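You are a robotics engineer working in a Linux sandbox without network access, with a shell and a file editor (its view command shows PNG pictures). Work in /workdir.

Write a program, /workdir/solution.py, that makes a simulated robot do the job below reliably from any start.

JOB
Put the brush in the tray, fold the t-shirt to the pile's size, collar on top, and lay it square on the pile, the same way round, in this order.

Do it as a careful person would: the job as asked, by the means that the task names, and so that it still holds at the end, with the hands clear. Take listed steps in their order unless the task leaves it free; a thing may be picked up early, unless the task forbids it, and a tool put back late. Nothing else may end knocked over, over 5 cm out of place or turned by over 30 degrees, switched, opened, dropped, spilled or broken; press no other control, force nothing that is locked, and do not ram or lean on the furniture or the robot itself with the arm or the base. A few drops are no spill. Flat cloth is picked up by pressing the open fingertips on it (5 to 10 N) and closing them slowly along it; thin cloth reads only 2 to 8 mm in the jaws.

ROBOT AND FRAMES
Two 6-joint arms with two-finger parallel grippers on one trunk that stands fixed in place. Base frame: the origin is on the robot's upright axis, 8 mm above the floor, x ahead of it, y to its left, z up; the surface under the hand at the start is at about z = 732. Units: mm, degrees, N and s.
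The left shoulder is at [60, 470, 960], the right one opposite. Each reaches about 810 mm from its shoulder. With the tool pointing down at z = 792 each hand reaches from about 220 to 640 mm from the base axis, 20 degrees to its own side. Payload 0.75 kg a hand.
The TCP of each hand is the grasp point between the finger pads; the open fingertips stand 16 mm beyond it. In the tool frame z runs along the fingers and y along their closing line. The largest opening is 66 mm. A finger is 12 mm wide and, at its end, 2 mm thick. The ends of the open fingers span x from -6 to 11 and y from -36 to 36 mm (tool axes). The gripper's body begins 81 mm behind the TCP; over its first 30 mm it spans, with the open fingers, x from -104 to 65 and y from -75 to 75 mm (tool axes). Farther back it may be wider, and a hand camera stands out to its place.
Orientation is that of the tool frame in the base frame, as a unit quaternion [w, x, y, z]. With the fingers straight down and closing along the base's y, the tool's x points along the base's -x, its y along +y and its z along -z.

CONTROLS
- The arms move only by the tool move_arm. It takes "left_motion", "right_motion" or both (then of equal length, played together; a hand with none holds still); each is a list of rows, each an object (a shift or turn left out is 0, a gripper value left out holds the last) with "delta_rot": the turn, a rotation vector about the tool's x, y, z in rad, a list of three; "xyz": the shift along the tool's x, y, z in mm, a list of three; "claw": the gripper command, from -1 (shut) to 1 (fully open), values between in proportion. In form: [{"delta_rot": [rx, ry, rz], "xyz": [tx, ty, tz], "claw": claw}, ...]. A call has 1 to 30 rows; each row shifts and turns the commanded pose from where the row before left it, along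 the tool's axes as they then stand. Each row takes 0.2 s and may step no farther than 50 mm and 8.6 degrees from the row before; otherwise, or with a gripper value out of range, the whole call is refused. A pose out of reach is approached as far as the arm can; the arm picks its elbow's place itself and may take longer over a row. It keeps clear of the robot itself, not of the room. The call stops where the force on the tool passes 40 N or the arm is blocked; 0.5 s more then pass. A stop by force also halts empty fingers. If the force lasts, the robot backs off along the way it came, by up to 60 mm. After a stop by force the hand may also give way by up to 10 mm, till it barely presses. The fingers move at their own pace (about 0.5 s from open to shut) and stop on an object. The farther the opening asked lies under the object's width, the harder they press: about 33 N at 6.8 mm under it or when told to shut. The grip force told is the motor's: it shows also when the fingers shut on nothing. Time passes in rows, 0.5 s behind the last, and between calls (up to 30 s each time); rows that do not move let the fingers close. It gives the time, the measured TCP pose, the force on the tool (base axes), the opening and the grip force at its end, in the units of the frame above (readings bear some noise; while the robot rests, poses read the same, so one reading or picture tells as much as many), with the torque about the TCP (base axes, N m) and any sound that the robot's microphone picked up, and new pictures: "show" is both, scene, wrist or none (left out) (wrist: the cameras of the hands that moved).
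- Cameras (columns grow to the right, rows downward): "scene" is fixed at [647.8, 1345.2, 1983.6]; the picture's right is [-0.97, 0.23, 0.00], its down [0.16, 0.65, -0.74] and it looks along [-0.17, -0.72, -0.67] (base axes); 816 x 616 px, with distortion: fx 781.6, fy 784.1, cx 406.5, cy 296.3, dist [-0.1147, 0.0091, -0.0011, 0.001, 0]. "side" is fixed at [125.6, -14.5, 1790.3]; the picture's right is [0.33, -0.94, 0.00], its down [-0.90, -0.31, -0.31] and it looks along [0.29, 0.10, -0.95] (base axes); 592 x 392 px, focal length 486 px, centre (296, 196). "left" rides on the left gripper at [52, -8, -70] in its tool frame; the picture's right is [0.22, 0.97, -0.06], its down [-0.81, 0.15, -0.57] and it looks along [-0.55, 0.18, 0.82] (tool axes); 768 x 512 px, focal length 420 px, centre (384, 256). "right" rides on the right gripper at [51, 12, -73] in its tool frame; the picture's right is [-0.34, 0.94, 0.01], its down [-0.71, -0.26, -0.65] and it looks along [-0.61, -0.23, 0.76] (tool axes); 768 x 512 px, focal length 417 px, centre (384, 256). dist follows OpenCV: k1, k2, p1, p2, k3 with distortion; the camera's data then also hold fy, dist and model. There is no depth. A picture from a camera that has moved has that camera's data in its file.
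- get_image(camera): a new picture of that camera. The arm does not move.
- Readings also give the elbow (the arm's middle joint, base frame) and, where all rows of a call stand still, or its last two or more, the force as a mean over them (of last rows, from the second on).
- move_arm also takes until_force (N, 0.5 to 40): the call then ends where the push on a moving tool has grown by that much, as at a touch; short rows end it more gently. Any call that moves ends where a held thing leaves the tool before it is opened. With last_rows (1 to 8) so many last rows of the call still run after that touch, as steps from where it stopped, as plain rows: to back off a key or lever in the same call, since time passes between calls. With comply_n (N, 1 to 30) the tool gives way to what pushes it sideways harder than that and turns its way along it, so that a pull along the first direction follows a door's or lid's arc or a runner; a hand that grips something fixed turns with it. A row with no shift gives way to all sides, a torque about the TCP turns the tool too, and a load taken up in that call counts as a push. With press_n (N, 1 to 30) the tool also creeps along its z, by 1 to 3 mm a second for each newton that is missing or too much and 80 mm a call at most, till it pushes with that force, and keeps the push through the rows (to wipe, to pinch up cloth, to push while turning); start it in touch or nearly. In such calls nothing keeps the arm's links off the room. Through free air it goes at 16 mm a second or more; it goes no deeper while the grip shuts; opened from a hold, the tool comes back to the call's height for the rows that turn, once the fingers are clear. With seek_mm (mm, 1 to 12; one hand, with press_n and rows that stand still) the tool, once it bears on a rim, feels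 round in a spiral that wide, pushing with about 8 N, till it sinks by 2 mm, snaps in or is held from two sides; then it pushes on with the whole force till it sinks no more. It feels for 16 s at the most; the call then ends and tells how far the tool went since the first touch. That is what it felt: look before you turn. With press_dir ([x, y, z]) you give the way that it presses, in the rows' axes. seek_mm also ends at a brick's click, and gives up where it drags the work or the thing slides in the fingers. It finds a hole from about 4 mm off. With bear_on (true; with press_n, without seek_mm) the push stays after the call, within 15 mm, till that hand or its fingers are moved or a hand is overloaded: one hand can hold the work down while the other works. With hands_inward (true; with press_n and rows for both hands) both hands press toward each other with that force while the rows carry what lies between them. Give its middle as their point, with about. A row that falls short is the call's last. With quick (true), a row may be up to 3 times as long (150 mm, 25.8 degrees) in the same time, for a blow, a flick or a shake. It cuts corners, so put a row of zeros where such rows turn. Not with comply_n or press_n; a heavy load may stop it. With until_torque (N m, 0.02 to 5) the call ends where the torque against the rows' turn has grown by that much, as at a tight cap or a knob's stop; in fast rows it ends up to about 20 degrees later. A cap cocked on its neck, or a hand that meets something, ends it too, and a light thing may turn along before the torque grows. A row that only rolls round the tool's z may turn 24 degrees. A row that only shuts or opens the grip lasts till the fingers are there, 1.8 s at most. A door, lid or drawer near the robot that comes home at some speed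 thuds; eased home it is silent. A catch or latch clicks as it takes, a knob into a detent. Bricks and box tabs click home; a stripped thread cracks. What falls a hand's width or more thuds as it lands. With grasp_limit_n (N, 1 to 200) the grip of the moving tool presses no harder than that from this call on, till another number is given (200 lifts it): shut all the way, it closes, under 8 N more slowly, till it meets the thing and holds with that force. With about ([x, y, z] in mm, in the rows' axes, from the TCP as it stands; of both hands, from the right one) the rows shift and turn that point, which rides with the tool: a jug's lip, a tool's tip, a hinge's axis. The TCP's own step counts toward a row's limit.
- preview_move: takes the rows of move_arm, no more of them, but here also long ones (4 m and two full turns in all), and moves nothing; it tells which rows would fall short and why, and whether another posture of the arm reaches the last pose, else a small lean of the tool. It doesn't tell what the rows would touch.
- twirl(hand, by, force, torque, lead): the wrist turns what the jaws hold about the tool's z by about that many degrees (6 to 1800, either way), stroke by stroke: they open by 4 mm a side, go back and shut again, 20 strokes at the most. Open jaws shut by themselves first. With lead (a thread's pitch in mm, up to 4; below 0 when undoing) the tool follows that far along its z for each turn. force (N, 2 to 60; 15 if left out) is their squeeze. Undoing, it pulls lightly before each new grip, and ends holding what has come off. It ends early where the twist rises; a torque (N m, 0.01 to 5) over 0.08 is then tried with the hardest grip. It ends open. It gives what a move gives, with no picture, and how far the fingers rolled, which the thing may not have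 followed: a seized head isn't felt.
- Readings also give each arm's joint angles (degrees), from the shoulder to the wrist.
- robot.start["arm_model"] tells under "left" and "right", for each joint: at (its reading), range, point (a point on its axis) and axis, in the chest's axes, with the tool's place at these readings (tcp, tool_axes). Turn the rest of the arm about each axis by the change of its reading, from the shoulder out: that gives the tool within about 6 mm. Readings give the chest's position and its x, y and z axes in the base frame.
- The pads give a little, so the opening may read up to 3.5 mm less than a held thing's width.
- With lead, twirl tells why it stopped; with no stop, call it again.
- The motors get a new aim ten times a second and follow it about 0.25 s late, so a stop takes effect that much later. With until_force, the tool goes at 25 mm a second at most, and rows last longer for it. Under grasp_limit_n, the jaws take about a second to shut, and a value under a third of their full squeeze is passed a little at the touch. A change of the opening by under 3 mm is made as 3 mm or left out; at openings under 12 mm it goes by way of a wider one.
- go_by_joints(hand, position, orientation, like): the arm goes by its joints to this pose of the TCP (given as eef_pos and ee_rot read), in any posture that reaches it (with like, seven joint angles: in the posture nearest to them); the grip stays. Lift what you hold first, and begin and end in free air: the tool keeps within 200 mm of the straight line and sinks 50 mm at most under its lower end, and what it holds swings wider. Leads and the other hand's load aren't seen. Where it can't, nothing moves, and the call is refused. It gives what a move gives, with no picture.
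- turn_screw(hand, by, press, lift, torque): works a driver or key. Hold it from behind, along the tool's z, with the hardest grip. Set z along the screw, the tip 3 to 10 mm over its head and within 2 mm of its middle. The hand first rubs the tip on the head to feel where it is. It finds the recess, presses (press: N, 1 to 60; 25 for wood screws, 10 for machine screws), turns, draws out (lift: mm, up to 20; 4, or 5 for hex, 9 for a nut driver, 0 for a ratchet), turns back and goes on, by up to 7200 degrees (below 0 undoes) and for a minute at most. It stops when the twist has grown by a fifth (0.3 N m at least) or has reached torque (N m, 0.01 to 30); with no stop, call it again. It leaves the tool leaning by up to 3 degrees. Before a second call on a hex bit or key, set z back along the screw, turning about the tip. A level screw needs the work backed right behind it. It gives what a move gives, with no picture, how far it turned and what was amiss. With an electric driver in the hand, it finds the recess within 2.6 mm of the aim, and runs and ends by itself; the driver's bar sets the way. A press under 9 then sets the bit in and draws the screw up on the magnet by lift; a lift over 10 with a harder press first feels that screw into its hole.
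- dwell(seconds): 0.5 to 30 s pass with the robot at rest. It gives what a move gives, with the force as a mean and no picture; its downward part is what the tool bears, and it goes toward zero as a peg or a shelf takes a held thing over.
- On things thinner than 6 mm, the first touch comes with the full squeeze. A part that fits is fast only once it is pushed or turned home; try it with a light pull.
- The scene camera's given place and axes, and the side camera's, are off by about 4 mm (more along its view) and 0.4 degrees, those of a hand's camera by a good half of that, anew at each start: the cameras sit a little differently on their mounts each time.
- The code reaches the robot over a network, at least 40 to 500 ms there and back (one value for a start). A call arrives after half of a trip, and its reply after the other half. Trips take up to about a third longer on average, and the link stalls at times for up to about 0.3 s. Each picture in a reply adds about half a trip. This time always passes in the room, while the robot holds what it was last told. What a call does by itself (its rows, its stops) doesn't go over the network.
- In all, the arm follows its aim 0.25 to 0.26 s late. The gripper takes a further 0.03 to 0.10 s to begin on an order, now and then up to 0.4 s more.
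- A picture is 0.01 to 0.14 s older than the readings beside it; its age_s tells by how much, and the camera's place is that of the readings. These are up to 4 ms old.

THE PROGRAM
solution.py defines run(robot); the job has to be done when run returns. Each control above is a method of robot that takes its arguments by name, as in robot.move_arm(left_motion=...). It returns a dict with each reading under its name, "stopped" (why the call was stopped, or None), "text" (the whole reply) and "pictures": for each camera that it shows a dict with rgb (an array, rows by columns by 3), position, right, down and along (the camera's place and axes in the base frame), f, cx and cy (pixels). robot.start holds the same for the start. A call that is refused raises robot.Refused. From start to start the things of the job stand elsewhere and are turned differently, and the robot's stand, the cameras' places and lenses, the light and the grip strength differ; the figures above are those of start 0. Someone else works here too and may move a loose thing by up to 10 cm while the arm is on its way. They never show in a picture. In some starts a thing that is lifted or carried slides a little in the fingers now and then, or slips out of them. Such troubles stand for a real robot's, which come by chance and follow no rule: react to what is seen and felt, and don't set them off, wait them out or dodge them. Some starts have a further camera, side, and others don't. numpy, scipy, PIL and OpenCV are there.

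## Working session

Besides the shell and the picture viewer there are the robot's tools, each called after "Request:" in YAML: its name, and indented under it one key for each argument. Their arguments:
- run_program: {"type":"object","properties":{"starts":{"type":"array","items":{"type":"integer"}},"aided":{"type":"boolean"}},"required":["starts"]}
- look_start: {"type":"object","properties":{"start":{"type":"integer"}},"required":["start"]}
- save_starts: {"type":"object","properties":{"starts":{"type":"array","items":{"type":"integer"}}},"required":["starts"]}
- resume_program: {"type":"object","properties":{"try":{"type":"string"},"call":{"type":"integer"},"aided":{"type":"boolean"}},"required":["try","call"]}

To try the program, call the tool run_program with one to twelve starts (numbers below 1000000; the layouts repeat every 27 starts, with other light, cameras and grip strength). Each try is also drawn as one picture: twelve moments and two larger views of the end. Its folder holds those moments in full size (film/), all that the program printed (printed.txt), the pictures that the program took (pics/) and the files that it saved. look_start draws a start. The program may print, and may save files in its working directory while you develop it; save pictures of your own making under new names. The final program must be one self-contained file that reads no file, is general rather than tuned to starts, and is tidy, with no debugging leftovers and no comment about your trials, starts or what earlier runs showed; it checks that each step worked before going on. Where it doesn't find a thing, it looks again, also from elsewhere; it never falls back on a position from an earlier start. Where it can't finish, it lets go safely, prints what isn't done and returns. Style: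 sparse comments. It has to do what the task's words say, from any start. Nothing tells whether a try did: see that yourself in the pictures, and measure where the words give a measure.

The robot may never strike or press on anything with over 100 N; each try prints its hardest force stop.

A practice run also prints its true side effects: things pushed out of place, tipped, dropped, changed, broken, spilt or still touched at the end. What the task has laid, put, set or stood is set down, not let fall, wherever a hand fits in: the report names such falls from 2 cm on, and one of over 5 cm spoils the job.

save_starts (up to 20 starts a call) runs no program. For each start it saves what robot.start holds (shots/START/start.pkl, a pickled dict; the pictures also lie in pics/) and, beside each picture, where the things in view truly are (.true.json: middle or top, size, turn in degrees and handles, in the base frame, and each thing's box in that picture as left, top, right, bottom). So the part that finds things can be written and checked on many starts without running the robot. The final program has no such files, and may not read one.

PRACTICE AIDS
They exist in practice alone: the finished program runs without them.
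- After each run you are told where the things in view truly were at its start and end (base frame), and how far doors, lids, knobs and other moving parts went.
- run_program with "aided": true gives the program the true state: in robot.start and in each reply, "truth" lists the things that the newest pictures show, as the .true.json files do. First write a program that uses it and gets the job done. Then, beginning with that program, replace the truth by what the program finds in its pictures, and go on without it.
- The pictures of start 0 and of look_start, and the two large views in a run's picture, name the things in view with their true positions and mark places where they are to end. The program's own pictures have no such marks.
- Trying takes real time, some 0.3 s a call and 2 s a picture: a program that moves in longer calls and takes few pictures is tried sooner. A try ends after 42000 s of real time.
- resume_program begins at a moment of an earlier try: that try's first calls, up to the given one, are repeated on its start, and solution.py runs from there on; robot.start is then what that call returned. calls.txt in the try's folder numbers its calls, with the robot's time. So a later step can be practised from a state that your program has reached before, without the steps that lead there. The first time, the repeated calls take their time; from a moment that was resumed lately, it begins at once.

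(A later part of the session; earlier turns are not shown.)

```bash
cd /workdir && cat src/a_geom.py src/b_plan.py
```

```text
"""Put the brush in the tray, fold the t-shirt with both hands and lay it on the pile."""
import contextlib
import itertools
from collections import namedtuple

import cv2
import numpy as np
from scipy.spatial.transform import Rotation

HANDS = ("left", "right")
SIDE = {"left": 1, "right": -1}
UP = np.array([0.0, 0.0, 1.0])

SHOULDER = {h: np.array([60.0, 470.0 * SIDE[h], 960.0]) for h in HANDS}
UPPER_ARM, FOREARM, WRIST_TO_TIP, TCP_TO_TIP, OPEN = 305.9, 300.0, 216.0, 16.0, 66.0
DECK_FRONT, DECK_TOP, ELBOW_ROOM, TABLE_HEIGHT = 182.0, 856.0, 685.0, 736.0
UNFIT = 1000.0
LOWEST_UPPER_ARM = np.radians(8.8)
HAND_CORNERS = np.array([[65, 0, -82], [-104, 0, -112], [-125, 0, -150], [0, 75, -100], [0, -75, -100],
                         [0, 50, -45], [0, -50, -45], [40, 0, -230], [-40, 0, -230]])

# A hand's pose is given by the point between its fingertips and the tool's axes.
Pose = namedtuple("Pose", "tip axes")


class Trouble(Exception):
    """A step cannot be finished."""


# ---------------------------------------------------------------- geometry

def dot(a, b):
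    return (a * b).sum(-1)


def norm(a):
    return np.linalg.norm(a, axis=-1)


def wrap(angle, period=360):
    return (angle + period / 2) % period - period / 2


def heading(angle):
    return np.stack([np.cos(np.radians(angle)), np.sin(np.radians(angle))], -1)


def bearing(v):
    return np.degrees(np.arctan2(v[1], v[0]))


def point(xy, z):
    return np.array([xy[0], xy[1], z], float)


def turn(axis, angle):
    return Rotation.from_euler(axis, angle, degrees=True).as_matrix()


def down(yaw=0, pitch=0, roll=0):
    """Fingers down, the camera looking toward yaw; pitch leans them that way, roll to the left of it."""
    return turn("z", yaw) @ np.diag([-1.0, 1.0, -1.0]) @ turn("YX", [-pitch, -roll])


def to_world(place, local):
    """A place is x, y and a heading; local points lie along that heading and to its left."""
    local, ahead = np.asarray(local, float), heading(place[..., 2])
    return place[..., :2] + local[..., :1] * ahead + local[..., 1:] * ahead[..., ::-1] * (-1, 1)


def to_local(place, xy):
    c, s = heading(place[2])
    return (np.asarray(xy, float) - place[:2]) @ np.array([[c, -s], [s, c]])


def shifted(place, ahead, left=0, angle=0):
    return np.append(to_world(place, (ahead, left)), place[2] + angle)


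def mirrored(half):
    return np.array(half + [(a, -b) for a, b in half[::-1] if b], float)


def rectangle(length, width, corner=0.5):
    a, b = length / 2, width / 2
    return mirrored([(a, b - corner), (a - corner, b), (corner - a, b), (-a, b - corner)])


def nearest_on(outline, points):
    """For each point: how deep it lies inside a counter-clockwise outline, the nearest spot and its inward normal."""
    edge = np.roll(outline, -1, 0) - outline
    d = points[:, None] - outline
    offsets = d - np.clip(dot(d, edge) / dot(edge, edge), 0, 1)[..., None] * edge
    offset = offsets[np.arange(len(points)), dot(offsets, offsets).argmin(1)]
    left = edge[:, 0] * d[..., 1] > edge[:, 1] * d[..., 0]
    crossed = ((d[..., 1] < 0) != (d[..., 1] < edge[:, 1])) & (left == (edge[:, 1] > 0))
    depth = np.where(crossed.sum(1) % 2, 1, -1) * (norm(offset) + 1e-9)
    return depth, points - offset, offset / depth[:, None]


def gap_between(a, b):
    """Clearance between two convex outlines; a may be a stack of shifted copies."""
    first = a.reshape(-1, *a.shape[-2:])[0]
    edges = np.vstack([np.roll(p, -1, 0) - p for p in (first, b)])
    normals = (edges[:, ::-1] * [1, -1] / norm(edges)[:, None]).T
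    pa, pb = a @ normals, b @ normals
    return np.maximum(pa.min(-2) - pb.max(0), pb.min(0) - pa.max(-2)).max(-1)


def linkage(hand, tip, axes):
    """A point and the axis of each joint, elbow up, for these poses."""
    along, shoulder = np.broadcast_to(axes[..., 2], tip.shape), SHOULDER[hand]
    wrist = tip - WRIST_TO_TIP * along
    d = wrist - shoulder
    r, span = norm(d[..., :2]), norm(d)
    fold = np.arccos(np.clip((span ** 2 + FOREARM ** 2 - UPPER_ARM ** 2) / (2 * span * FOREARM), -1, 1))
    slope, out = (np.arctan2(d[..., 2], r) - fold)[..., None], d * [1, 1, 0] / r[..., None]
    ahead, beside = np.cos(slope) * out + np.sin(slope) * UP, np.cross(UP, out)
    hinge = np.cross(ahead, along) + 1e-9 * beside
    return ((shoulder, shoulder, wrist - FOREARM * ahead, wrist, wrist, wrist),
            (UP, beside, beside, ahead, hinge / norm(hinge)[..., None], along))


def misread(joints, errors):
    """Turn and shift from where a hand is read to where it is, given six joint offsets and the base's shift."""
    turns = Rotation.from_rotvec(np.array(joints[1]) * errors[:6, None], degrees=True).as_matrix()
    swing, shift = np.eye(3), errors[6:]
    for pivot, step in zip(joints[0], turns):
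        swing, shift = swing @ step, shift + swing @ (pivot - step @ pivot)
    return swing, shift


def reach_left(d):
    """How much farther a wrist could go that lies at d from its shoulder."""
    r, z = norm(d[..., :2]), d[..., 2]
    from_elbow = np.hypot(r - UPPER_ARM * np.cos(LOWEST_UPPER_ARM), z - UPPER_ARM * np.sin(LOWEST_UPPER_ARM))
    return np.where(np.arctan2(z, r) > LOWEST_UPPER_ARM, UPPER_ARM + FOREARM - norm(d), FOREARM - from_elbow)


def last_joint(hand, joints, axes):
    hinge = joints[1][4]
    return -SIDE[hand] * np.degrees(np.arctan2(dot(hinge, axes[..., 0]), dot(hinge, axes[..., 1])))


def slack(joints, twist):
    """Room (about mm) left to the arm's reach and to the limits of its joints."""
    (shoulder, _, _, wrist, _, _), (_, beside, _, ahead, hinge, along) = joints
    d = wrist - shoulder
    roll, bend = np.degrees(np.arccos(np.clip([dot(hinge, beside), dot(along, ahead)], -1, 1)))
    return np.min([reach_left(d), norm(d[..., :2]) - 90, norm(d) - 130,
                   2 * (140 - roll), 3 * (122 - bend), 4 * (bend - 8), 4 * (166 - abs(twist))], 0)


def cramp(room, refusal=UNFIT):
    """A cost that is nothing with room to spare and rises steeply as it runs out."""
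    return (np.maximum(35 - room, 0) / 20) ** 2 + (room < 5) * refusal


def box(place, half, top):
    """An obstacle, as a function that gives the cost of points near it."""
    def cost(points):
        beside = abs(to_local(place, points[..., :2])) - half
        return cramp(2 * np.maximum(np.maximum(beside[..., 0], beside[..., 1]), points[..., 2] - top))
    return cost


def off_deck(points):
    return np.maximum(points[..., 0] - DECK_FRONT, points[..., 2] - DECK_TOP).min(-1)


def strain(hand, tip, axes, obstacles, twist_near=0):
    """The cost of a pose, its last joint turned toward twist_near, by its nearness to limits and obstacles."""
    joints = linkage(hand, tip, axes)
    twist = twist_near + wrap(last_joint(hand, joints, axes) - twist_near)
    corners = tip[..., None, :] + HAND_CORNERS @ np.swapaxes(axes, -1, -2)
    elbow = joints[0][2] - 55 * np.cross(joints[1][1], UP) + (0, 45 * SIDE[hand], 0)
    room = np.min([slack(joints, twist), 2 * off_deck(corners), 2 * (ELBOW_ROOM - abs(elbow[..., 1]))], 0)
    return np.max([cramp(room)] + [np.maximum(cost(corners).max(-1), cost(elbow)) for cost in obstacles], 0)


# ---------------------------------------------------------------- two-handed routes

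# One station of both hands along a fold line. The place's heading points from that line into the shirt;
# roll is the lean wanted that way, leeway how far it may be missed, and tilt how much higher the left hand is.
Station = namedtuple("Station", "place z roll leeway tilt", defaults=[0])

FACINGS = np.array([-90, 90])
ROLLS, PITCHES, SKEWS = np.arange(-10, 81, 10), np.arange(-30, 51, 10), np.arange(-30, 31, 10)
LEANS = {h: np.array([[[[turn("y", -roll) @ down(facing * SIDE[h] + skew, pitch) for skew in SKEWS]
                        for pitch in PITCHES] for roll in ROLLS] for facing in FACINGS]) for h in HANDS}
LEAN_STEPS = [np.where(abs(d) > most, UNFIT, (d / scale) ** 2) for d, scale, most in (
    (ROLLS[:, None] - ROLLS, 25, 20), (PITCHES[:, None] - PITCHES, 8, 10), (SKEWS[:, None] - SKEWS, 14, 10))]


def cheapest_leans(costs):
    """Cheapest smooth sequence through costs[station, facing, roll, pitch, skew]."""
    totals = [costs[0]]
    for cost in costs[1:]:
        best = totals[-1]
        for step in LEAN_STEPS:
            best = (np.moveaxis(best, 1, -1)[..., None] + step).min(-2)
        totals.append(best + cost)
    picks, change = [], 0
    for total in totals[::-1]:
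        facing, i, j, k = pick = np.unravel_index(np.argmin(total + change), total.shape)
        picks.append(pick)
        change = sum(np.ix_(1e9 * (np.arange(2) != facing), LEAN_STEPS[0][i], LEAN_STEPS[1][j], LEAN_STEPS[2][k]))
    return totals[-1].min(), picks[::-1]


def route(stations, grips, obstacles, facing_as=None):
    """Cost and poses of both hands through the stations; grips tells where each holds along the line."""
    frames = turn("z", [[s.place[2]] for s in stations])
    roll, pitch, skew = np.ix_(ROLLS, PITCHES, SKEWS)
    liking = np.array([((roll - s.roll) / (s.leeway + 0.3)) ** 2 + (skew / (s.leeway + 12)) ** 2
                       + (pitch / (2 * s.leeway + 22)) ** 2 for s in stations])[:, None]
    # Each hand keeps to its own side of a plane between them, which leans toward the robot as they do.
    parting = np.array([(0, 1, -0.45 * heading(s.place[2])[1]) for s in stations])
    tips, costs, bulge = {}, {}, {}
    for h in HANDS:
        tips[h] = np.array([point(to_world(s.place, (0, grips[h])), s.z + SIDE[h] * s.tilt / 2) for s in stations])
        axes = frames[:, None, None, None, None] @ LEANS[h]
        everywhere = np.broadcast_to(tips[h][:, None, None, None, None], axes.shape[:-1])
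        twists = np.array([50 + SIDE[h] * s.place[2] + FACINGS for s in stations])[..., None, None, None]
        costs[h] = liking + strain(h, everywhere, axes, obstacles, twists)
        if facing_as:
            costs[h][0, axes[0, ..., 0] @ facing_as[h].axes[:, 0] < 0] += 100 * UNFIT
        bulge[h] = (-SIDE[h] * np.einsum("si,...ij->s...j", parting, LEANS[h]) @ HAND_CORNERS.T).max(-1)
    between = grips["left"] - grips["right"] - 12
    options = []
    for share in (0.3, 0.4, 0.5, 0.6, 0.7):
        options.append({h: cheapest_leans(costs[h] + UNFIT * (bulge[h] > part * between))
                        for h, part in zip(HANDS, (share, 1 - share))})
    best = min(options, key=lambda o: o["left"][0] + o["right"][0])
    poses = {h: [Pose(tip, frame @ LEANS[h][pick]) for tip, frame, pick in zip(tips[h], frames, best[h][1])]
             for h in HANDS}
    return best["left"][0] + best["right"][0], poses


# Rows of: distance ahead of the folded shirt's middle, height, roll, leeway.
# LAY lowers the hanging shirt in a Z, so that both sides end up under its front. TAKE slides under its near edge.
HALF_WIDTH, PINCH_LINE = 114, 127
LAY = [(-146, 425, 35, 40), (-26, 365, 40, 40), (37, 298, 45, 35), (94, 228, 50, 30), (80, 174, 50, 30),
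       (-3, 127, 40, 25), (-61, 74, 40, 20), (-96, 22, 40, 12)]
SLANT = (1, 1, 1, 0.8, 0.55, 0.3, 0.1, 0)
TAKE = [(-HALF_WIDTH - 5, 70, 40, 20), (-HALF_WIDTH - 5, 22, 40, 8), (25 - HALF_WIDTH, 8, 40, 6), (-82, 70, 40, 30)]
EDGE_GRIPS = {h: 110 * SIDE[h] for h in HANDS}


def stations_over(place, z, rows):
    return [Station(shifted(place, ahead), z + height, roll, leeway) for ahead, height, roll, leeway in rows]


def laying(place, z, collar_side, tilt):
    """The stiff bottom end takes up more cloth in the far fold, so it starts out higher and farther ahead."""
    pivot = np.array([HALF_WIDTH, 100 * collar_side])
    return [Station(shifted(shifted(place, *pivot, 4 * collar_side * share), *((ahead, 0) - pivot)),
                    z + height, roll, leeway, -collar_side * tilt * share)
            for (ahead, height, roll, leeway), share in zip(LAY, SLANT)]


def first_fold(line, spot, z, collar_side):
    """Stations that pinch the flat shirt on a fold line, lift and turn it, and lay it down at spot."""
    lay = laying(spot, z, collar_side, 8)
    lift = [Station(line + share * (lay[0].place - line), z + 60 + (lay[0].z - z - 60) * share ** 1.3,
                    min(35, 70 * share), 35) for share in (0, 0.2, 0.4, 0.6, 0.8)]
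    return [Station(line, z + 45, 0, 10), Station(line, z - 8, 0, 0)] + lift + lay


def second_fold(spot, goal, z, top, collar_side):
    """Stations that take the folded shirt by its near edge, lift it clear and lay it on the pile."""
    lay, high = laying(goal, top, collar_side, 3), shifted(spot, -100)
    lift = [Station(shifted(spot, -55), z + 250, 45, 35), Station(high, z + 415, 40, 40),
            Station((high + lay[0].place) / 2, lay[0].z + 25, 40, 40)]
    return stations_over(spot, z, TAKE) + lift + lay


# ---------------------------------------------------------------- sliding the pile

# A stroke is a spot on the pile, the direction of the force there (both in the pile's axes) and a length.
# DRAGS press on its top. PUSHES meet its side just above the table, which leaves a shirt on it undisturbed.
GYRATION = 120.0
LENGTHS = (14, 22, 32, 44, 58, 74, 92, 112, 134, 158, 185)
DRAGS = np.array([(x, y, way, length) for x in (-95, -45, 0, 45, 95) for y in (-62, 0, 62)
                  for way in range(0, 360, 18) for length in LENGTHS if heading(way) @ (x, y) > -10])
SIDES = ([(x, -117 * side, 90 * side) for x in (-108, -80, -50, -25, 0, 25, 50, 80, 108) for side in (1, -1)]
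         + [(x, y, way) for x, way in ((-146, 0), (152, 180)) for y in (-82, -55, -25, 0, 25, 55, 82)])
PUSHES = np.array([(*side, length) for side in SIDES for length in LENGTHS])
RIM = mirrored([(141, 0), (141, 62), (122, 112), (0, 112), (-141, 110), (-141, 0)])


def slid(places, strokes, share=1.0):
    """The pile's places after this share of the strokes: it moves along the force and turns with its lever."""
    force, length = heading(strokes[..., 2]), strokes[..., 3] * share
    swing = np.degrees(length * (strokes[..., 0] * force[..., 1] - strokes[..., 1] * force[..., 0]) / GYRATION ** 2)
    chord = (length * np.sinc(swing / 360))[..., None] * heading(strokes[..., 2] + swing / 2)
    return np.concatenate([to_world(places, chord), (places[..., 2] + swing)[..., None]], -1)


def plan_strokes(place, goal, strokes, trouble):
    """The few strokes, if any, that bring the pile near goal with the least trouble, found by a beam search."""
    def amiss(places):
        return norm(places[..., :2] - goal[:2]), abs(wrap(places[..., 2] - goal[2]))

    def regret(far, turned):
        return np.hypot(far / 14, turned / 7) ** 1.5

    places, spent, plans = place[None], np.zeros(1), np.zeros((1, 0), int)
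    best = [(regret(*amiss(place)) - 0.7, plans[0])]
    for _ in range(6):
        ends = slid(places[:, None], strokes)
        far, turned = amiss(ends)
        left = far / 70 + turned / 25
        i, j = np.unravel_index(np.argsort(spent[:, None] + left, None)[:30000], left.shape)
        spent = spent[i] + 1 + strokes[j, 3] / 200 + trouble(places[i], strokes[j])
        plans = np.column_stack([plans[i], j])
        totals = spent + regret(np.hypot(far[i, j], strokes[j, 3] / 10), turned[i, j])
        best.append((totals.min(), plans[totals.argmin()]))
        order = np.argsort(spent + left[i, j])
        _, distinct = np.unique(np.round(ends[i, j][order] / (20, 20, 8)), axis=0, return_index=True)
        keep = order[np.sort(distinct)[:120]]
        places, spent, plans = ends[i, j][keep], spent[keep], plans[keep]
    return strokes[min(best, key=lambda o: o[0])[1]]
```

```bash
cd /workdir && cat src/c_arms.py
```

```text
# ---------------------------------------------------------------- moving the arms

def glide(a, b, share):
    swing = Rotation.from_matrix(a.axes.T @ b.axes).as_rotvec()
    return Pose(a.tip + share * (b.tip - a.tip), a.axes @ Rotation.from_rotvec(share * swing).as_matrix())


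def moved(pose, shift):
    return Pose(pose.tip + shift, pose.axes)


def raised(pose, by):
    return moved(pose, by * UP)


def withdrawn(pose, by):
    return moved(pose, -by * pose.axes[:, 2])


def gaping(pose, by):
    """The pose that keeps a leaning hand's lower fingertip in place when the hand opens by so much."""
    return moved(pose, by / 2 * pose.axes[:, 1] * np.sign(pose.axes[2, 1]))


def within_reach(hand, pose):
    """Leans the tool a little about its tip, if the arm's length or the robot's deck would stop it otherwise."""
    for _ in range(15):
        d = pose.tip - WRIST_TO_TIP * pose.axes[:, 2] - SHOULDER[hand]
        if reach_left(d) < 2:
            swing = Rotation.from_rotvec(np.cross(d, UP) / norm(d[:2]), degrees=True).as_matrix()
        elif off_deck(pose.tip + HAND_CORNERS @ pose.axes.T) < 6:
            swing = turn("y", 2)
        else:
            break
        pose = Pose(pose.tip, swing @ pose.axes)
    return pose


def within_twist(hand, path):
    """Rolls the tool back wherever the path would run the last joint to its end."""
    tips, axes = map(np.array, zip(*path))
    twists = np.degrees(np.unwrap(np.radians(last_joint(hand, linkage(hand, tips, axes), axes))))
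    excess = SIDE[hand] * (twists - twists.clip(-171, 171))
    return path[:1] + [Pose(p.tip, p.axes @ turn("z", e)) for p, e in zip(path[1:], excess[1:])]


def paced(routes, step, swing):
    """Resamples routes of equal length, so that no hand shifts by over step mm or turns by over swing rad at a time."""
    lengths = np.max([[max(norm(b.tip - a.tip) / step, Rotation.from_matrix(a.axes.T @ b.axes).magnitude() / swing)
                       for a, b in zip(r, r[1:])] for r in routes.values()], 0) + 1e-6
    marks = np.append(0, np.cumsum(lengths))
    spots = np.linspace(0, marks[-1], int(np.ceil(marks[-1])) + 1)[1:]
    spots = np.interp(spots, marks, np.arange(len(marks))) - 1e-9
    return {h: r[:1] + [glide(r[int(s)], r[int(s) + 1], s % 1) for s in spots] for h, r in routes.items()}


def lean_and_yaw(axes):
    pivot = np.cross(axes[:, 2], UP)
    lean = pivot / max(norm(pivot), 1e-9) * np.arccos(np.clip(-axes[2, 2], -1, 1))
    return lean, bearing(-Rotation.from_rotvec(-lean).apply(axes[:, 0]))


def flight(hand, a, b, floor, obstacles):
    """Waypoints from a to b that stay above floor and turn the wrist the way its limits allow."""
    (lean_a, yaw_a), (lean_b, yaw_b) = lean_and_yaw(a.axes), lean_and_yaw(b.axes)
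    start, end = (point(p.tip, max(p.tip[2], floor)) for p in (a, b))
    s = np.linspace(0, 1, 25)[:, None]
    arch, short = 4 * s * (1 - s), wrap(yaw_b - yaw_a)
    options = []
    for sweep, upright, bow in itertools.product((short, short - 360 * np.sign(short)), (0, 1), (0, 70, -70)):
        tips = start + s * (end - start) + arch * (bow, 0, 0)
        leans = Rotation.from_rotvec((lean_a + s * (lean_b - lean_a)) * (1 - upright * arch))
        axes = leans.as_matrix() @ turn("z", yaw_a + s * sweep) @ down()
        cost = strain(hand, tips, axes, obstacles).mean() + abs(sweep) / 100 + 0.2 * upright + abs(bow) / 300
        options.append((cost, [Pose(*p) for p in zip(tips, axes)]))
    return min(options, key=lambda o: o[0])[1] + [b]


class Arms:
    """Moves the hands to true poses, allowing for the joint offsets that the cameras have shown."""

    def __init__(self, robot, belief):
        self.robot, self.belief, self.state = robot, belief, robot.start
        self.command = {h: self.reading(h) for h in HANDS}

    def reading(self, hand):
        axes = Rotation.from_quat(np.roll(self.state[hand + "_ee_rot"], -1)).as_matrix()
        return Pose(np.array(self.state[hand + "_eef_pos"]) + TCP_TO_TIP * axes[:, 2], axes)

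    def as_true(self, hand, read):
        swing, shift = misread(linkage(hand, *read), self.belief[hand + " arm"])
        return Pose(swing @ read.tip + shift, swing @ read.axes)

    def as_read(self, hand, true):
        swing, shift = misread(linkage(hand, *true), -self.belief[hand + " arm"])
        return within_reach(hand, Pose(swing @ true.tip + shift, swing @ true.axes))

    def pose(self, hand):
        return self.as_true(hand, self.reading(hand))

    def aim(self, hand):
        return self.as_true(hand, self.command[hand])

    def width(self, hand):
        return self.state[hand + "_width"]

    def push(self, hand):
        return self.state[hand + "_ft_force"][2]

    def play(self, paths, widths=None):
        """One row for each pose, as read, of the paths. Tells whether all of them ran."""
        count = len(next(iter(paths.values())))
        for first in range(0, count, 30):
            motions = {h + "_motion": [] for h in paths}
            for h, i in itertools.product(paths, range(first, min(first + 30, count))):
                a, b = self.command[h], paths[h][i]
                shift = b.tip - a.tip - TCP_TO_TIP * (b.axes - a.axes)[:, 2]
                row = {"xyz": (shift @ a.axes).round(4).tolist(),
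                       "delta_rot": Rotation.from_matrix(a.axes.T @ b.axes).as_rotvec().round(7).tolist()}
                if widths:
                    row["claw"] = float(min(2 * widths[min(i, len(widths) - 1)] / OPEN - 1, 1))
                motions[h + "_motion"].append(row)
                self.command[h] = b
            self.state = self.robot.move_arm(**motions)
            if self.state["stopped"] or "out of reach" in self.state["text"]:
                for h in paths:
                    self.restart(h)
                return False
        return True

    def restart(self, hand):
        """After a broken-off move the commanded pose is not known; this sets it to where the hand is."""
        self.command[hand] = self.reading(hand)
        position, orientation, like = (list(self.state[hand + key]) for key in ("_eef_pos", "_ee_rot", "_joint angles"))
        with contextlib.suppress(self.robot.Refused):
            self.state = self.robot.go_by_joints(hand=hand, position=position, orientation=orientation, like=like)

    def follow(self, routes, step=45, width=None):
        """Takes the hands through their waypoints together, by at most step mm a row."""
        routes = {h: [self.command[h]] + [self.as_read(h, p) for p in waypoints] for h, waypoints in routes.items()}
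        routes = {h: within_twist(h, path) for h, path in paced(routes, 15, 0.06).items()}
        return self.play({h: path[1:] for h, path in paced(routes, step, 0.14).items()}, None if width is None else [width])

    def move(self, goals, **options):
        return self.follow({h: [goal] for h, goal in goals.items()}, **options)

    def carry(self, routes, step):
        """Follows the routes; if they are broken off, goes on from the nearest waypoint."""
        while all(routes.values()) and not self.follow(routes, step):
            passed = np.argmin(sum(norm([p.tip for p in r] - self.pose(h).tip) for h, r in routes.items()))
            routes = {h: r[passed + 1:] for h, r in routes.items()}

    def trace(self, hand, parts, step):
        """Follows a path part by part, aiming off by as much as the hand has strayed."""
        offset = np.zeros(3)
        for part in parts:
            if not self.follow({hand: [moved(p, offset) for p in part]}, step):
                return
            NOTE(self, "pushed", {hand: part[-1]}, (), offset.round())
            offset = (offset + 0.8 * (part[-1].tip - self.pose(hand).tip)).clip(-14, 14)

    def grip(self, hand, width):
        self.play({hand: [self.command[hand]]}, [width])

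    def settle(self, goals, within=3, along=(1, 1, 1)):
        """Makes up for most of what the soft joints leave the hands short of their goals."""
        short = {h: (goal.tip - self.pose(h).tip) * along for h, goal in goals.items()}
        aims = {h: Pose(self.aim(h).tip + 0.7 * d.clip(-25, 25), goals[h].axes) for h, d in short.items() if norm(d) > within}
        if aims:
            self.move(aims, step=20)

    def fly(self, goals, floor, obstacles, width=None):
        for step in (45, 20):
            if self.follow({h: flight(h, self.aim(h), goal, floor, obstacles) for h, goal in goals.items()}, step, width):
                return True
        return all(norm(self.pose(h).tip - goal.tip) < 25 for h, goal in goals.items())

    def touch_down(self, goals, force, most=30):
        """Lowers the hands slowly to where they should touch, and on until each bears down with about this force."""
        sunk = dict.fromkeys(goals, 0.5 * force)
        moving = goals
        while moving and self.move({h: raised(goals[h], -sunk[h]) for h in moving}, step=8):
            moving = [h for h in goals if self.push(h) < force - 2 and sunk[h] < most]
            sunk.update({h: sunk[h] + np.clip(0.7 * (force - self.push(h)), 4, 7) for h in moving})
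        return sunk
```

```bash
cd /workdir && cat src/e_job.py
```

```text
# ---------------------------------------------------------------- the job

FIXED = ("scene", "side")
VIEWING = np.array([down(*angles) for angles in itertools.product(range(0, 360, 15), range(-30, 31, 10), range(-30, 31, 15))])
GRASPING = np.array(list(itertools.product((0, 180), range(-30, 46, 5), range(-35, 36, 5))))


class Job:
    def __init__(self, robot):
        self.robot, self.scene = robot, Scene()
        self.arms = Arms(robot, self.scene.belief)
        self.lenses, self.obstacles = {}, {}
        self.right_limit, self.pile = -600.0, PILE
        self.clutter = np.zeros(FLOOR_PLAN.shape[:2], bool)
        self.clear = self.home = self.spot = self.dock = self.collar_side = None

    # ---- looking and getting about

    def view(self, name, picture):
        on_hand = (self.arms.reading(name), self.arms.width(name)) if name in HANDS else ()
        view = View(self.scene.belief, name, picture, *on_hand)
        if name in self.scene.palettes:
            view.classify(*self.scene.palettes[name])
        if on_hand:
            tip, axes = on_hand[0]
            self.lenses[name] = (view.position - tip) @ axes, view.axes @ (0, -0.2, 0.98) @ axes
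        return view

    def look(self, *cameras):
        cameras = [c for c in cameras if c != "side" or c in self.robot.start["pictures"]]
        return [self.view(c, self.robot.get_image(camera=c)["pictures"][c]) for c in cameras]

    def hazards(self):
        """The table, the unknown room beyond its right end, and the things found on it."""
        table, off_clutter = self.scene.table, room_map(self.clutter)

        def surroundings(points):
            height = points[..., 2] - table
            return (cramp(2 * np.minimum(height, points[..., 1] - self.right_limit))
                    + 4 * cramp(np.maximum(off_clutter(points[..., :2]) - 15, height - 220), 0))
        return [surroundings, *(box(*o) for o in self.obstacles.values())]

    def fly(self, goals, height=130, width=None):
        if not self.arms.fly(goals, self.scene.table + height, self.hazards(), width):
            raise Trouble("an arm is held up on its way")

    def vantage(self, hand, target, distance):
        """A pose from which the hand's camera looks down on target."""
        lens, sight = self.lenses[hand]
        tips = point(target, self.scene.table) - VIEWING @ (lens + distance * sight)
        slant = np.degrees(np.arccos(np.clip(-(VIEWING @ sight)[:, 2], -1, 1)))
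        change = np.degrees(Rotation.from_matrix(self.arms.aim(hand).axes.T @ VIEWING).magnitude())
        costs = strain(hand, tips, VIEWING, self.hazards()) + (slant / 18) ** 2 + (change / 90) ** 2
        if costs.min() > UNFIT:
            easy = SHOULDER[hand][:2] + (380, -100 * SIDE[hand])
            return self.vantage(hand, easy + 0.8 * (target[:2] - easy), 0.95 * distance + 15)
        return Pose(tips[costs.argmin()], VIEWING[costs.argmin()])

    def look_down(self, targets, distance, *cameras):
        self.fly({h: self.vantage(h, target, distance) for h, target in targets.items()}, width=OPEN)
        return self.look(*targets, *cameras)

    def park(self, *hands):
        self.fly({h: Pose(np.array([370, 400 * SIDE[h], self.scene.table + 300]), down(-65 * SIDE[h])) for h in hands}, width=OPEN)

    def easiest(self, hand, tips, axes, extra=0):
        costs = strain(hand, np.broadcast_to(tips, axes.shape[:-1]), axes, self.hazards()) + extra
        return costs.min(), costs.argmin()

    def approach(self, goals):
        """Brings both hands to neighbouring poses, each from its own side."""
        self.fly({h: Pose(goal.tip + (0, 130 * SIDE[h], 70), goal.axes) for h, goal in goals.items()}, width=OPEN)
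        if not self.arms.follow({h: [raised(goal, 40), goal] for h, goal in goals.items()}):
            self.arms.move(goals, step=20)

    def hunt(self, shape, views, hand, targets, **how):
        """Finds a shape in the views, adding views of the targets for as long as it does not show."""
        for target in targets:
            if self.scene.find(shape, views, **how):
                return
            views += self.look_down({hand: target}, 400, *FIXED)
        if not self.scene.find(shape, views, **how):
            raise Trouble(f"the {shape.name} is not to be seen")

    def has_moved(self, shape, views, besides=()):
        """Judged coarsely, since the hands hide much of the thing; if so, it is found anew."""
        scene, before = self.scene, self.scene.place(shape)
        where = dict(near=before, besides=besides, angles=before[2] + np.arange(-48, 49, 8))
        (score, now), (old_score, _) = (scene.search(shape, views, within=r, **where) for r in (150, 8))
        return score > max(0.7, old_score + 0.15) and norm((now - before)[:2]) > 18 and scene.find(shape, views, **where)

    @staticmethod
    def sweep(hand):
        return [SHOULDER[hand][:2] + r * heading(-SIDE[hand] * a) for r, a in ((330, 30), (400, -5), (580, 10), (600, 35))]

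    def survey(self):
        scene = self.scene
        views = [self.view(*item) for item in self.robot.start["pictures"].items()]
        self.park(*HANDS)
        views += self.look(*HANDS, *FIXED)
        scene.learn_colours(views)
        wide = (50, 35, 25, 16, 10, 6, 4, 4)
        score, shirt = scene.search(SHIRT, views, angles=range(0, 360, 10))
        if score < 0.4:
            shirt = np.array([420, 0, 180])
        views += self.look_down({h: shirt[:2] + (0, 240 * SIDE[h]) for h in HANDS}, 400, *FIXED)
        self.fly({h: Pose(point(shirt[:2] + (-70, 230 * SIDE[h]), scene.table + 170), turn("y", -35) @ down(-90 * SIDE[h], -5))
                  for h in HANDS})
        views += self.look(*HANDS)
        scene.learn_colours(views)
        self.hunt(SHIRT, views, "right", self.sweep("right"), gates=wide, angles=range(0, 360, 6))
        self.hunt(PILE, views, "right", self.sweep("right"), besides=[SHIRT], turns=(0, 180))
        self.hunt(TRAY, views, "left", self.sweep("left"), near=SHOULDER["left"], within=560)
        self.right_limit = scene.outline(PILE)[:, 1].min() - 75
        views += self.look_down({"left": scene.place(TRAY), "right": scene.place(PILE)}, 380, *FIXED)
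        self.hunt(PILE, views, "right", [], besides=[SHIRT], turns=(0, 180))
        scene.refine(TRAY, views[-4:])
        self.hunt(BRUSH, views, "right", self.sweep("right")[::-1])
        self.clear, self.clutter = scene.chart(views)

    # ---- the brush

    def brush_grasp(self, hand, floor):
        place = self.scene.place(BRUSH)
        axes = np.array([down(place[2] + yaw, pitch, roll) for yaw, pitch, roll in GRASPING])
        tips = point(place, floor + 26) + 8 * axes[..., 2]
        cost, i = self.easiest(hand, tips, axes, (GRASPING[:, 1] / 22) ** 2 + (GRASPING[:, 2] / 12) ** 2)
        return cost, Pose(tips[i], axes[i]), GRASPING[i, 1]

    def holds_brush(self, hand):
        return 25 < self.arms.width(hand) < 56

    def floor_under(self, place):
        return self.scene.table + 7 * (nearest_on(self.scene.outline(SHIRT), place[None, :2])[0][0] > 0)

    def pick_brush(self, hand):
        """Gives the pitch at which the hand holds the brush, or None if it was not where it was expected."""
        arms, scene = self.arms, self.scene
        expected = scene.place(BRUSH)
        _, grasp, pitch = self.brush_grasp(hand, self.floor_under(expected))
        self.fly({hand: withdrawn(grasp, 85)}, 110, OPEN)
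        if not scene.find(BRUSH, self.look(hand), near=expected):
            return None
        off = scene.place(BRUSH) - expected
        if norm(off[:2]) > 20 or abs(wrap(off[2], 180)) > 12:
            return None
        grasp = Pose(grasp.tip + point(off, 0), turn("z", wrap(off[2], 180)) @ grasp.axes)
        for distance, step, within in ((30, 20, 3), (0, 12, 5)):
            if not arms.move({hand: withdrawn(grasp, distance)}, step=step):
                return None
            arms.settle({hand: withdrawn(grasp, distance)}, within)
        arms.grip(hand, 0)
        NOTE(self, "grasp", {hand: grasp})
        if self.holds_brush(hand):
            arms.move({hand: raised(grasp, 40)}, step=20)
        return pitch if self.holds_brush(hand) else None

    def tray_pose(self, hand, pitch):
        place = self.scene.place(TRAY)
        axes = np.array([down(place[2] + yaw, pitch) for yaw in (0, 180)])
        tips = point(place, self.scene.table + 30) + 8 * axes[..., 2]
        cost, i = self.easiest(hand, tips, axes)
        return Pose(tips[i], axes[i])

    def relay_pose(self, pitch):
        """Where to set the brush down for the left hand to take it upright."""
        options, hazards = [], self.hazards()
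        for x, y, yaw in itertools.product(range(340, 481, 20), range(-40, 121, 20), range(0, 91, 15)):
            spot, axes = np.array([x, y]), down(yaw, pitch)
            tip = point(spot, self.floor_under(spot) + 26) + 8 * axes[:, 2]
            cost = strain("right", tip, axes, hazards) + self.easiest("left", tip, np.array([down(yaw), down(yaw + 180)]))[0]
            cost += (norm(spot - self.scene.place(SHIRT)[:2]) / 150) ** 2 + (max(0, self.scene.place(SHIRT)[0] - 70 - x) / 25) ** 2
            options.append((cost + abs(abs(yaw) - 70) / 100, Pose(tip, axes)))
        return min(options, key=lambda o: o[0])[1]

    def carry_brush(self, hand, goal, height):
        self.arms.fly({hand: raised(goal, height)}, goal.tip[2] + height, self.hazards())
        return self.holds_brush(hand)

    def set_brush_down(self, hand, goal):
        arms = self.arms
        arms.settle({hand: raised(goal, 42)}, along=(1, 1, 0))
        arms.move({hand: raised(goal, 12)}, step=14)
        arms.touch_down({hand: goal}, 6, most=16)
        arms.grip(hand, arms.width(hand) + 14)
        arms.move({hand: withdrawn(goal, 70)}, step=25)

    def deliver_brush(self, hand, pitch):
        """The left hand takes the brush to the tray, the right hand to where the left can reach it."""
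        for _ in range(3):
            goal = self.tray_pose(hand, pitch) if hand == "left" else self.relay_pose(pitch)
            if not self.carry_brush(hand, goal, 42):
                return
            if hand == "right" or not self.has_moved(TRAY, self.look(hand, *FIXED)):
                break
        self.set_brush_down(hand, goal)

    def stow_brush(self):
        arms, scene = self.arms, self.scene
        for _ in range(10):
            costs = {h: self.brush_grasp(h, scene.table)[0] for h in HANDS}
            hand, other = HANDS if costs["left"] < max(4, costs["right"]) else HANDS[::-1]
            if SIDE[other] * arms.pose(other).tip[1] < 330:
                self.park(other)
            pitch = self.pick_brush(hand)
            if pitch is not None:
                self.deliver_brush(hand, pitch)
            views = self.look_down({hand: scene.place(BRUSH) if pitch is None else arms.pose(hand).tip}, 300, *FIXED)
            self.hunt(BRUSH, views, hand, self.sweep(hand))
            NOTE(self, "brush", None, (), hand, pitch, round(costs[hand], 1), errs(self))
            if hand == "left":
                scene.find(TRAY, views, near=scene.place(TRAY), holding=[BRUSH])
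            if nearest_on(scene.outline(TRAY), scene.outline(BRUSH))[0].min() > 0:
                self.obstacles["tray"] = scene.place(TRAY), scene.size(TRAY) / 2, scene.table + 45
                return
        raise Trouble("the brush does not end up in the tray")

    # ---- the t-shirt

    def room(self, *shapes):
        """Distances from the clutter and these things, and from the table's edges."""
        blocked = np.any([self.clutter] + [covered(self.scene.outline(shape)) for shape in (TRAY, *shapes)], 0)
        return room_map(blocked), room_map(~self.clear)

    def crosswise(self, place):
        """A garment's place, headed across it from the edge that the hands hold."""
        return point(place, wrap(place[2] - 90 * self.collar_side))

    def fold_line(self):
        return shifted(self.crosswise(self.scene.place(SHIRT)), -PINCH_LINE)

    def choose_pinch(self):
        options = []
        for side, at_collar, at_bottom in itertools.product((1, -1), (112, 95), (112, 95, 80, 62)):
            self.collar_side = side
            grips = dict(zip(HANDS[::side], (side * at_collar, -side * at_bottom)))
            stations = first_fold(self.fold_line(), np.zeros(3), self.scene.table, side)[:3]
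            cost = route(stations, grips, self.hazards())[0] + ((112 - at_collar) ** 2 + (112 - at_bottom) ** 2) / 25 ** 2
            options.append((cost, side, grips))
        cost, self.collar_side, grips = min(options, key=lambda o: o[0])
        return grips

    def first_route(self, spot, grips, facing_as=None):
        stations = first_fold(self.fold_line(), spot, self.scene.table, self.collar_side)
        return route(stations, grips, self.hazards(), facing_as)

    def choose_places(self, grips):
        """Where to fold the shirt, and where to bring the pile, so that both hands reach both."""
        z, (room, inset), hazards = self.scene.table, self.room(), self.hazards()
        footprint = rectangle(2 * HALF_WIDTH + 10, 310, 20)
        rim = np.linspace(footprint, np.roll(footprint, 1, 0), 6).reshape(-1, 2)

        def rated(xs, ys, angles, height, rows, least_inset):
            places = [np.array(p, float) for p in itertools.product(xs, ys, angles)]
            return [(route(stations_over(p, height, rows), EDGE_GRIPS, hazards)[0] + (30 / room(to_world(p, rim)).min()) ** 2, p)
                    for p in places if room(to_world(p, rim)).min() > 20 and inset(p[:2]) > least_inset]

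        docks = rated(range(340, 501, 20), range(-240, -139, 25), (-12, 0, 12), self.scene.top(PILE), LAY[1::2], 90)
        spots = rated(range(450, 601, 30), range(70, 211, 28), range(-30, 31, 15), z, TAKE[1:] + LAY[3:4], 140)
        pairs, home = {}, self.scene.place(PILE)
        for (spot_cost, spot), (dock_cost, dock) in itertools.product(spots, docks):
            if gap_between(to_world(spot, footprint), to_world(dock, footprint)) > 35:
                cost = spot_cost + 2 * dock_cost + self.collar_side * dock[2] / 15 + max(0, dock[0] + 40 - home[0]) / 20
                pairs.setdefault(tuple(spot), []).append((cost, spot, dock))
        best = sorted((min(p, key=lambda o: o[0]) for p in pairs.values()), key=lambda o: o[0])[:30]
        if not best:
            raise Trouble("there is no room to fold the t-shirt")
        cost, self.spot, self.dock = min(((cost + self.first_route(spot, grips)[0], spot, dock)
                                          for cost, spot, dock in best), key=lambda o: o[0])
        return cost

    def holds_cloth(self, least=2):
        return all(least < self.arms.width(h) < 25 for h in HANDS)

    def learn_height(self, thickness):
        """Both hands bear on the table through this much cloth."""
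        def resting(hand):
            pose = self.arms.reading(hand)
            corners = pose.tip + np.array([[x, y * self.arms.width(hand) / 2, 0] for x in (-6, 11) for y in (-1, 1)]) @ pose.axes.T

            def misfit(errors, table):
                swing, shift = misread(linkage(hand, *pose), errors)
                return ((corners @ swing[2]).min() + shift[2] - table - thickness) / 1.5
            return (hand + " arm", "table"), misfit
        self.scene.belief.learn([[resting(h) for h in HANDS if self.arms.push(h) > 7]])

    def pinch(self, poses, force, least):
        """Presses both open hands on the shirt, shuts them slowly and lifts a little; tells whether both hold it."""
        arms, on_cloth = self.arms, {h: raised(p[1], 12) for h, p in poses.items()}
        above = {h: raised(p, 22) for h, p in on_cloth.items()}
        arms.move(above, width=OPEN)
        arms.settle(above)
        arms.touch_down(on_cloth, force)
        self.learn_height(1)
        widths = [54, 42, 30, 18, 6, 0, 0]
        arms.play({h: [raised(arms.command[h], 0.7 * (-1) ** k) for k in range(len(widths))] for h in HANDS}, widths)
        NOTE(self, "pinch", on_cloth)
        if self.holds_cloth(least) and arms.move({h: p[2] for h, p in poses.items()}, step=30) and self.holds_cloth(least):
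            return True
        arms.move({h: raised(p, 10) for h, p in on_cloth.items()}, step=20)
        arms.play({h: [arms.command[h]] for h in HANDS}, [OPEN])
        return False

    def let_go(self, back):
        """Opens the upper fingers off the cloth and draws the lower ones out backward."""
        arms = self.arms
        arms.play({h: [gaping(arms.command[h], by) for by in (12, 24)] for h in HANDS}, [22, 34])
        arms.carry({h: [moved(arms.aim(h), point(out * back, up)) for out, up in ((20, 10), (40, 35), (45, 90))]
                    for h in HANDS}, 25)

    def lay(self, poses, place):
        """Carries the shirt through the rest of a route, the hands' sag made up for, and leaves it at place."""
        arms, top = self.arms, -len(LAY)
        arms.carry({h: p[:top + 1] for h, p in poses.items()}, 35)
        NOTE(self, "lay", {h: p[top] for h, p in poses.items()})
        sag = {h: np.clip(p[top].tip[2] - arms.pose(h).tip[2] - 6, -10, 20) for h, p in poses.items()}
        lowering = {h: [raised(pose, sag[h] * np.clip((row[1] - 60) / 200, 0, 1)) for pose, row in zip(p[top:], LAY)]
                    for h, p in poses.items()}
        arms.move({h: p[0] for h, p in lowering.items()})
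        self.robot.dwell(seconds=0.5)
        arms.carry({h: p[1:] for h, p in lowering.items()}, 21)
        held = self.holds_cloth()
        arms.settle({h: p[-1] for h, p in poses.items()}, 4)
        NOTE(self, "laid", {h: p[-1] for h, p in poses.items()}, FIXED + HANDS)
        self.let_go(-heading(place[2]))
        if not held:
            raise Trouble("the t-shirt slipped from the fingers")

    def fold_shirt(self):
        scene = self.scene
        for force, least in ((12, 5), (15, 5), (18, 5), (20, 2)):
            self.park(*HANDS)
            self.hunt(SHIRT, self.look(*HANDS, *FIXED), "right", [scene.place(SHIRT)], near=scene.place(SHIRT),
                      angles=scene.place(SHIRT)[2] + np.arange(-24, 25, 6))
            grips = self.choose_pinch()
            cost = self.choose_places(grips)
            NOTE(self, "plan", None, (), self.collar_side, grips, self.spot, self.dock, round(cost, 1))
            if cost > 4 * UNFIT:
                raise Trouble("the t-shirt is out of reach")
            self.approach({h: p[0] for h, p in self.first_route(self.spot, grips)[1].items()})
            views = self.look(*HANDS, *FIXED)
            if self.has_moved(SHIRT, views, [PILE]):
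                continue
            scene.refine(SHIRT, views[:2])
            if self.pinch(self.first_route(self.spot, grips, self.arms.command)[1], force, least):
                poses = self.first_route(self.spot, grips, self.arms.command)[1]
                self.lay({h: p[3:] for h, p in poses.items()}, self.spot)
                return
        raise Trouble("the fingers get no hold of the t-shirt")

    def find_folded(self, views):
        self.hunt(FOLDED, views, "left", [self.spot + (0, 150, 0)], near=self.spot, within=120, besides=[PILE],
                  angles=self.spot[2] + 90 * self.collar_side + np.arange(-24, 25, 6), gates=(25, 16, 10, 7, 6))

    def measure_folded(self):
        views = self.look_down({"left": self.spot, "right": self.scene.place(PILE)}, 400, *FIXED)
        self.find_folded(views)
        self.track_pile(self.scene.place(PILE), views)
        self.home = self.scene.place(PILE)
        NOTE(self, "folded")

    # ---- the pile

    def track_pile(self, expected, views=None, besides=(FOLDED,)):
        views = views or self.look_down({"right": expected}, 400, *FIXED)
        self.hunt(self.pile, views, "right", self.sweep("right")[:2], near=expected, within=200, besides=besides,
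                  angles=expected[2] + np.arange(-56, 57, 7))

    def stroke_trouble(self, besides):
        """Rates strokes by the room that they leave round the pile and the right wrist."""
        (room, inset), trail = self.room(*besides), 110 * (self.pile is STACK)

        def trouble(places, strokes):
            cost = 0
            for share in (0, 0.5, 1):
                at = slid(places, strokes, share)
                force, rim = heading(at[:, 2] + strokes[:, 2]), to_world(at[:, None], RIM)
                wrist = to_world(at, strokes[:, :2]) - trail * force
                d = wrist - SHOULDER["right"][:2]
                reach = np.hypot(dot(d, force), np.maximum(abs(dot(d, force[:, ::-1] * (1, -1))) - 60, 0))
                lacks = [(reach - 570) * 0.4, 2 * (reach - 560 - trail / 2), 150 - norm(d), 185 - wrist[:, 0],
                         self.right_limit + 70 - wrist[:, 1], (70 - room(wrist)) * 0.5]
                if share:
                    lacks += [1.5 * (25 - room(rim).min(1)), 80 - inset(at[:, :2]), DECK_FRONT + 6 - rim[..., 0].min(1)]
                cost += (np.maximum(lacks, 0) ** 2).sum(0) / 100
            return cost
        return trouble

    def stroke_path(self, places, spot, z, angles, dislike):
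        """The right hand's poses on a spot of the moving pile, at the easiest of these angles to it."""
        tips = np.array([point(xy, z) for xy in to_world(places, spot)])
        axes = turn("z", places[:, 2:]) @ np.array([down(*a) for a in angles])[:, None]
        costs = strain("right", np.broadcast_to(tips, axes.shape[:-1]), axes, self.hazards()).max(1) + dislike
        NOTE(self, "lean", None, (), angles[costs.argmin()], costs.min().round(1))
        return [Pose(*p) for p in zip(tips, axes[costs.argmin()])]

    def drag(self, stroke, places):
        arms, top = self.arms, self.scene.top(PILE)
        angles = np.array(list(itertools.product(range(0, 360, 30), (-15, 0, 15))))
        dislike = (wrap(angles[:, 0] + places[:, 2].mean() - 80) / 60) ** 2 + abs(angles[:, 1]) / 15
        path = self.stroke_path(places, stroke[:2], top, angles, dislike)
        self.fly({"right": raised(path[0], 22)}, 110, OPEN)
        arms.settle({"right": raised(path[0], 22)}, 5)
        sunk = arms.touch_down({"right": path[0]}, 10, most=25)["right"]
        if arms.follow({"right": [raised(p, -sunk) for p in path[1:]]}, 16):
            arms.settle({"right": raised(path[-1], -sunk)}, 6, along=(1, 1, 0))
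        NOTE(self, "drawn", {"right": path[-1]})
        arms.move({"right": raised(arms.pose("right"), 50)}, step=25)

    def nudge(self, stroke, places):
        arms, ahead = self.arms, heading(stroke[2])
        lean, flip, roll = np.array(list(itertools.product(range(10, 41, 5), (1, -1), range(-30, 31, 10)))).T
        angles = np.column_stack([stroke[2] + 90 * (1 - flip), flip * lean, roll])
        places = np.vstack([shifted(places[0], *(-30 * ahead)), shifted(places[0], *(-12 * ahead)), places,
                            shifted(places[-1], *(-24 * ahead))])
        path = self.stroke_path(places, stroke[:2], self.scene.table + 8, angles, ((lean - 35) / 11) ** 2 + (roll / 20) ** 2)
        self.fly({"right": raised(path[0], 30)}, 140, 8)
        arms.move({"right": raised(path[0], 3)}, step=10)
        arms.settle({"right": path[0]})
        cuts = np.linspace(2, len(path) - 1, 3 + stroke[3] // 90).astype(int)
        arms.trace("right", [path[a:b] for a, b in zip((1, *cuts), cuts)], 12)
        end = moved(arms.pose("right"), path[-1].tip - path[-2].tip + 10 * UP)
        arms.carry({"right": [end, raised(end, 50), raised(end, 100)]}, 25)

    def move_pile(self, goal, besides=()):
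        strokes, act = (PUSHES, self.nudge) if self.pile is STACK else (DRAGS, self.drag)
        for _ in range(10):
            place = self.scene.place(self.pile)
            plan = plan_strokes(place, goal, strokes, self.stroke_trouble(besides))
            if not len(plan):
                return
            places = slid(place, plan[0], np.linspace(0, 1, 12))
            NOTE(self, "stroke", None, (), plan.astype(int).tolist(), "to", places[-1].round())
            act(plan[0], places)
            self.track_pile(places[-1], besides=besides)
            NOTE(self, "tracked")

    def fetch_pile(self):
        self.park("left")
        self.move_pile(self.dock + (0, 0, 90 * self.collar_side), [FOLDED])

    def second_route(self, facing_as=None):
        scene = self.scene
        spot = shifted(self.crosswise(scene.place(FOLDED)), HALF_WIDTH - scene.size(FOLDED)[1] / 2)
        goal = self.crosswise(shifted(scene.place(PILE), -4))
        hazards = self.hazards() + [box(scene.place(PILE), scene.size(PILE) / 2, scene.top(PILE))]
        return route(second_fold(spot, goal, scene.table, scene.top(PILE), self.collar_side), EDGE_GRIPS, hazards, facing_as)

    def take_edge(self, poses, deeper, least):
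        """Slides the lower fingers under the folded shirt's near edge and lifts it; tells whether both hold it."""
        arms, ahead = self.arms, heading(self.crosswise(self.scene.place(FOLDED))[2])
        inside = {h: gaping(moved(p[2], point(deeper * ahead, -deeper / 3)), 48) for h, p in poses.items()}
        outside = {h: moved(p, point(-(42 + deeper) * ahead, 0)) for h, p in inside.items()}
        arms.move({h: raised(p, 16) for h, p in outside.items()}, step=25, width=56)
        arms.move({h: raised(p, 2) for h, p in outside.items()}, step=7)
        arms.settle(outside, 2.5)
        arms.move(inside, step=9)
        NOTE(self, "in2", inside)
        widths = [44, 32, 20, 8, 0]
        arms.play({h: [raised(gaping(arms.command[h], max(w, 8) - 56), 1.5 * (w == 0)) for w in widths] for h in HANDS}, widths)
        NOTE(self, "shut2", {h: p[2] for h, p in poses.items()})
        if self.holds_cloth(least) and arms.move({h: p[3] for h, p in poses.items()}, step=30) and self.holds_cloth(least):
            return True
        arms.move({h: raised(p[2], 8) for h, p in poses.items()}, step=15)
        self.let_go(-ahead)
        return False

    def stack_shirt(self):
        scene = self.scene
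        for deeper, least in ((0, 4.5), (4, 4.5), (8, 4.5), (12, 2)):
            cost, poses = self.second_route()
            NOTE(self, "plan2", None, (), round(cost, 1))
            if cost > 4 * UNFIT:
                raise Trouble("the pile is out of the left hand's reach")
            self.approach({h: p[0] for h, p in poses.items()})
            scene.refine(FOLDED, self.look(*HANDS), (10, 6))
            poses = self.second_route(self.arms.command)[1]
            if self.take_edge(poses, deeper, least):
                self.lay({h: p[4:] for h, p in poses.items()}, self.crosswise(scene.place(PILE)))
                self.park(*HANDS)
                NOTE(self, "stacked", None, FIXED)
                return
            self.park(*HANDS)
            views = self.look_down({"left": self.spot}, 400, "right", *FIXED)
            self.find_folded(views)
            self.track_pile(scene.place(PILE), views)
        raise Trouble("the fingers get no hold of the folded t-shirt")

    def return_pile(self):
        scene, self.pile = self.scene, STACK
        self.track_pile(scene.place(PILE), besides=())
        NOTE(self, "tracked")
        shift, turned = to_local(scene.place(PILE), scene.place(STACK)[:2]), wrap(scene.place(STACK)[2] - scene.place(PILE)[2])
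        self.move_pile(shifted(self.home, *shift, turned))
        self.park("right")
        off = scene.place(STACK) - self.home
        if abs(shift).max() > 25 or abs(turned) > 12 or (scene.size(STACK) - scene.size(PILE)).max() > 35:
            raise Trouble("the t-shirt does not lie square on the pile")
        if norm(off[:2]) > 45 or abs(wrap(off[2])) > 25:
            raise Trouble("the pile is not back in its place")


STEPS = ["survey", "stow_brush", "fold_shirt", "measure_folded", "fetch_pile", "stack_shirt", "return_pile"]
```

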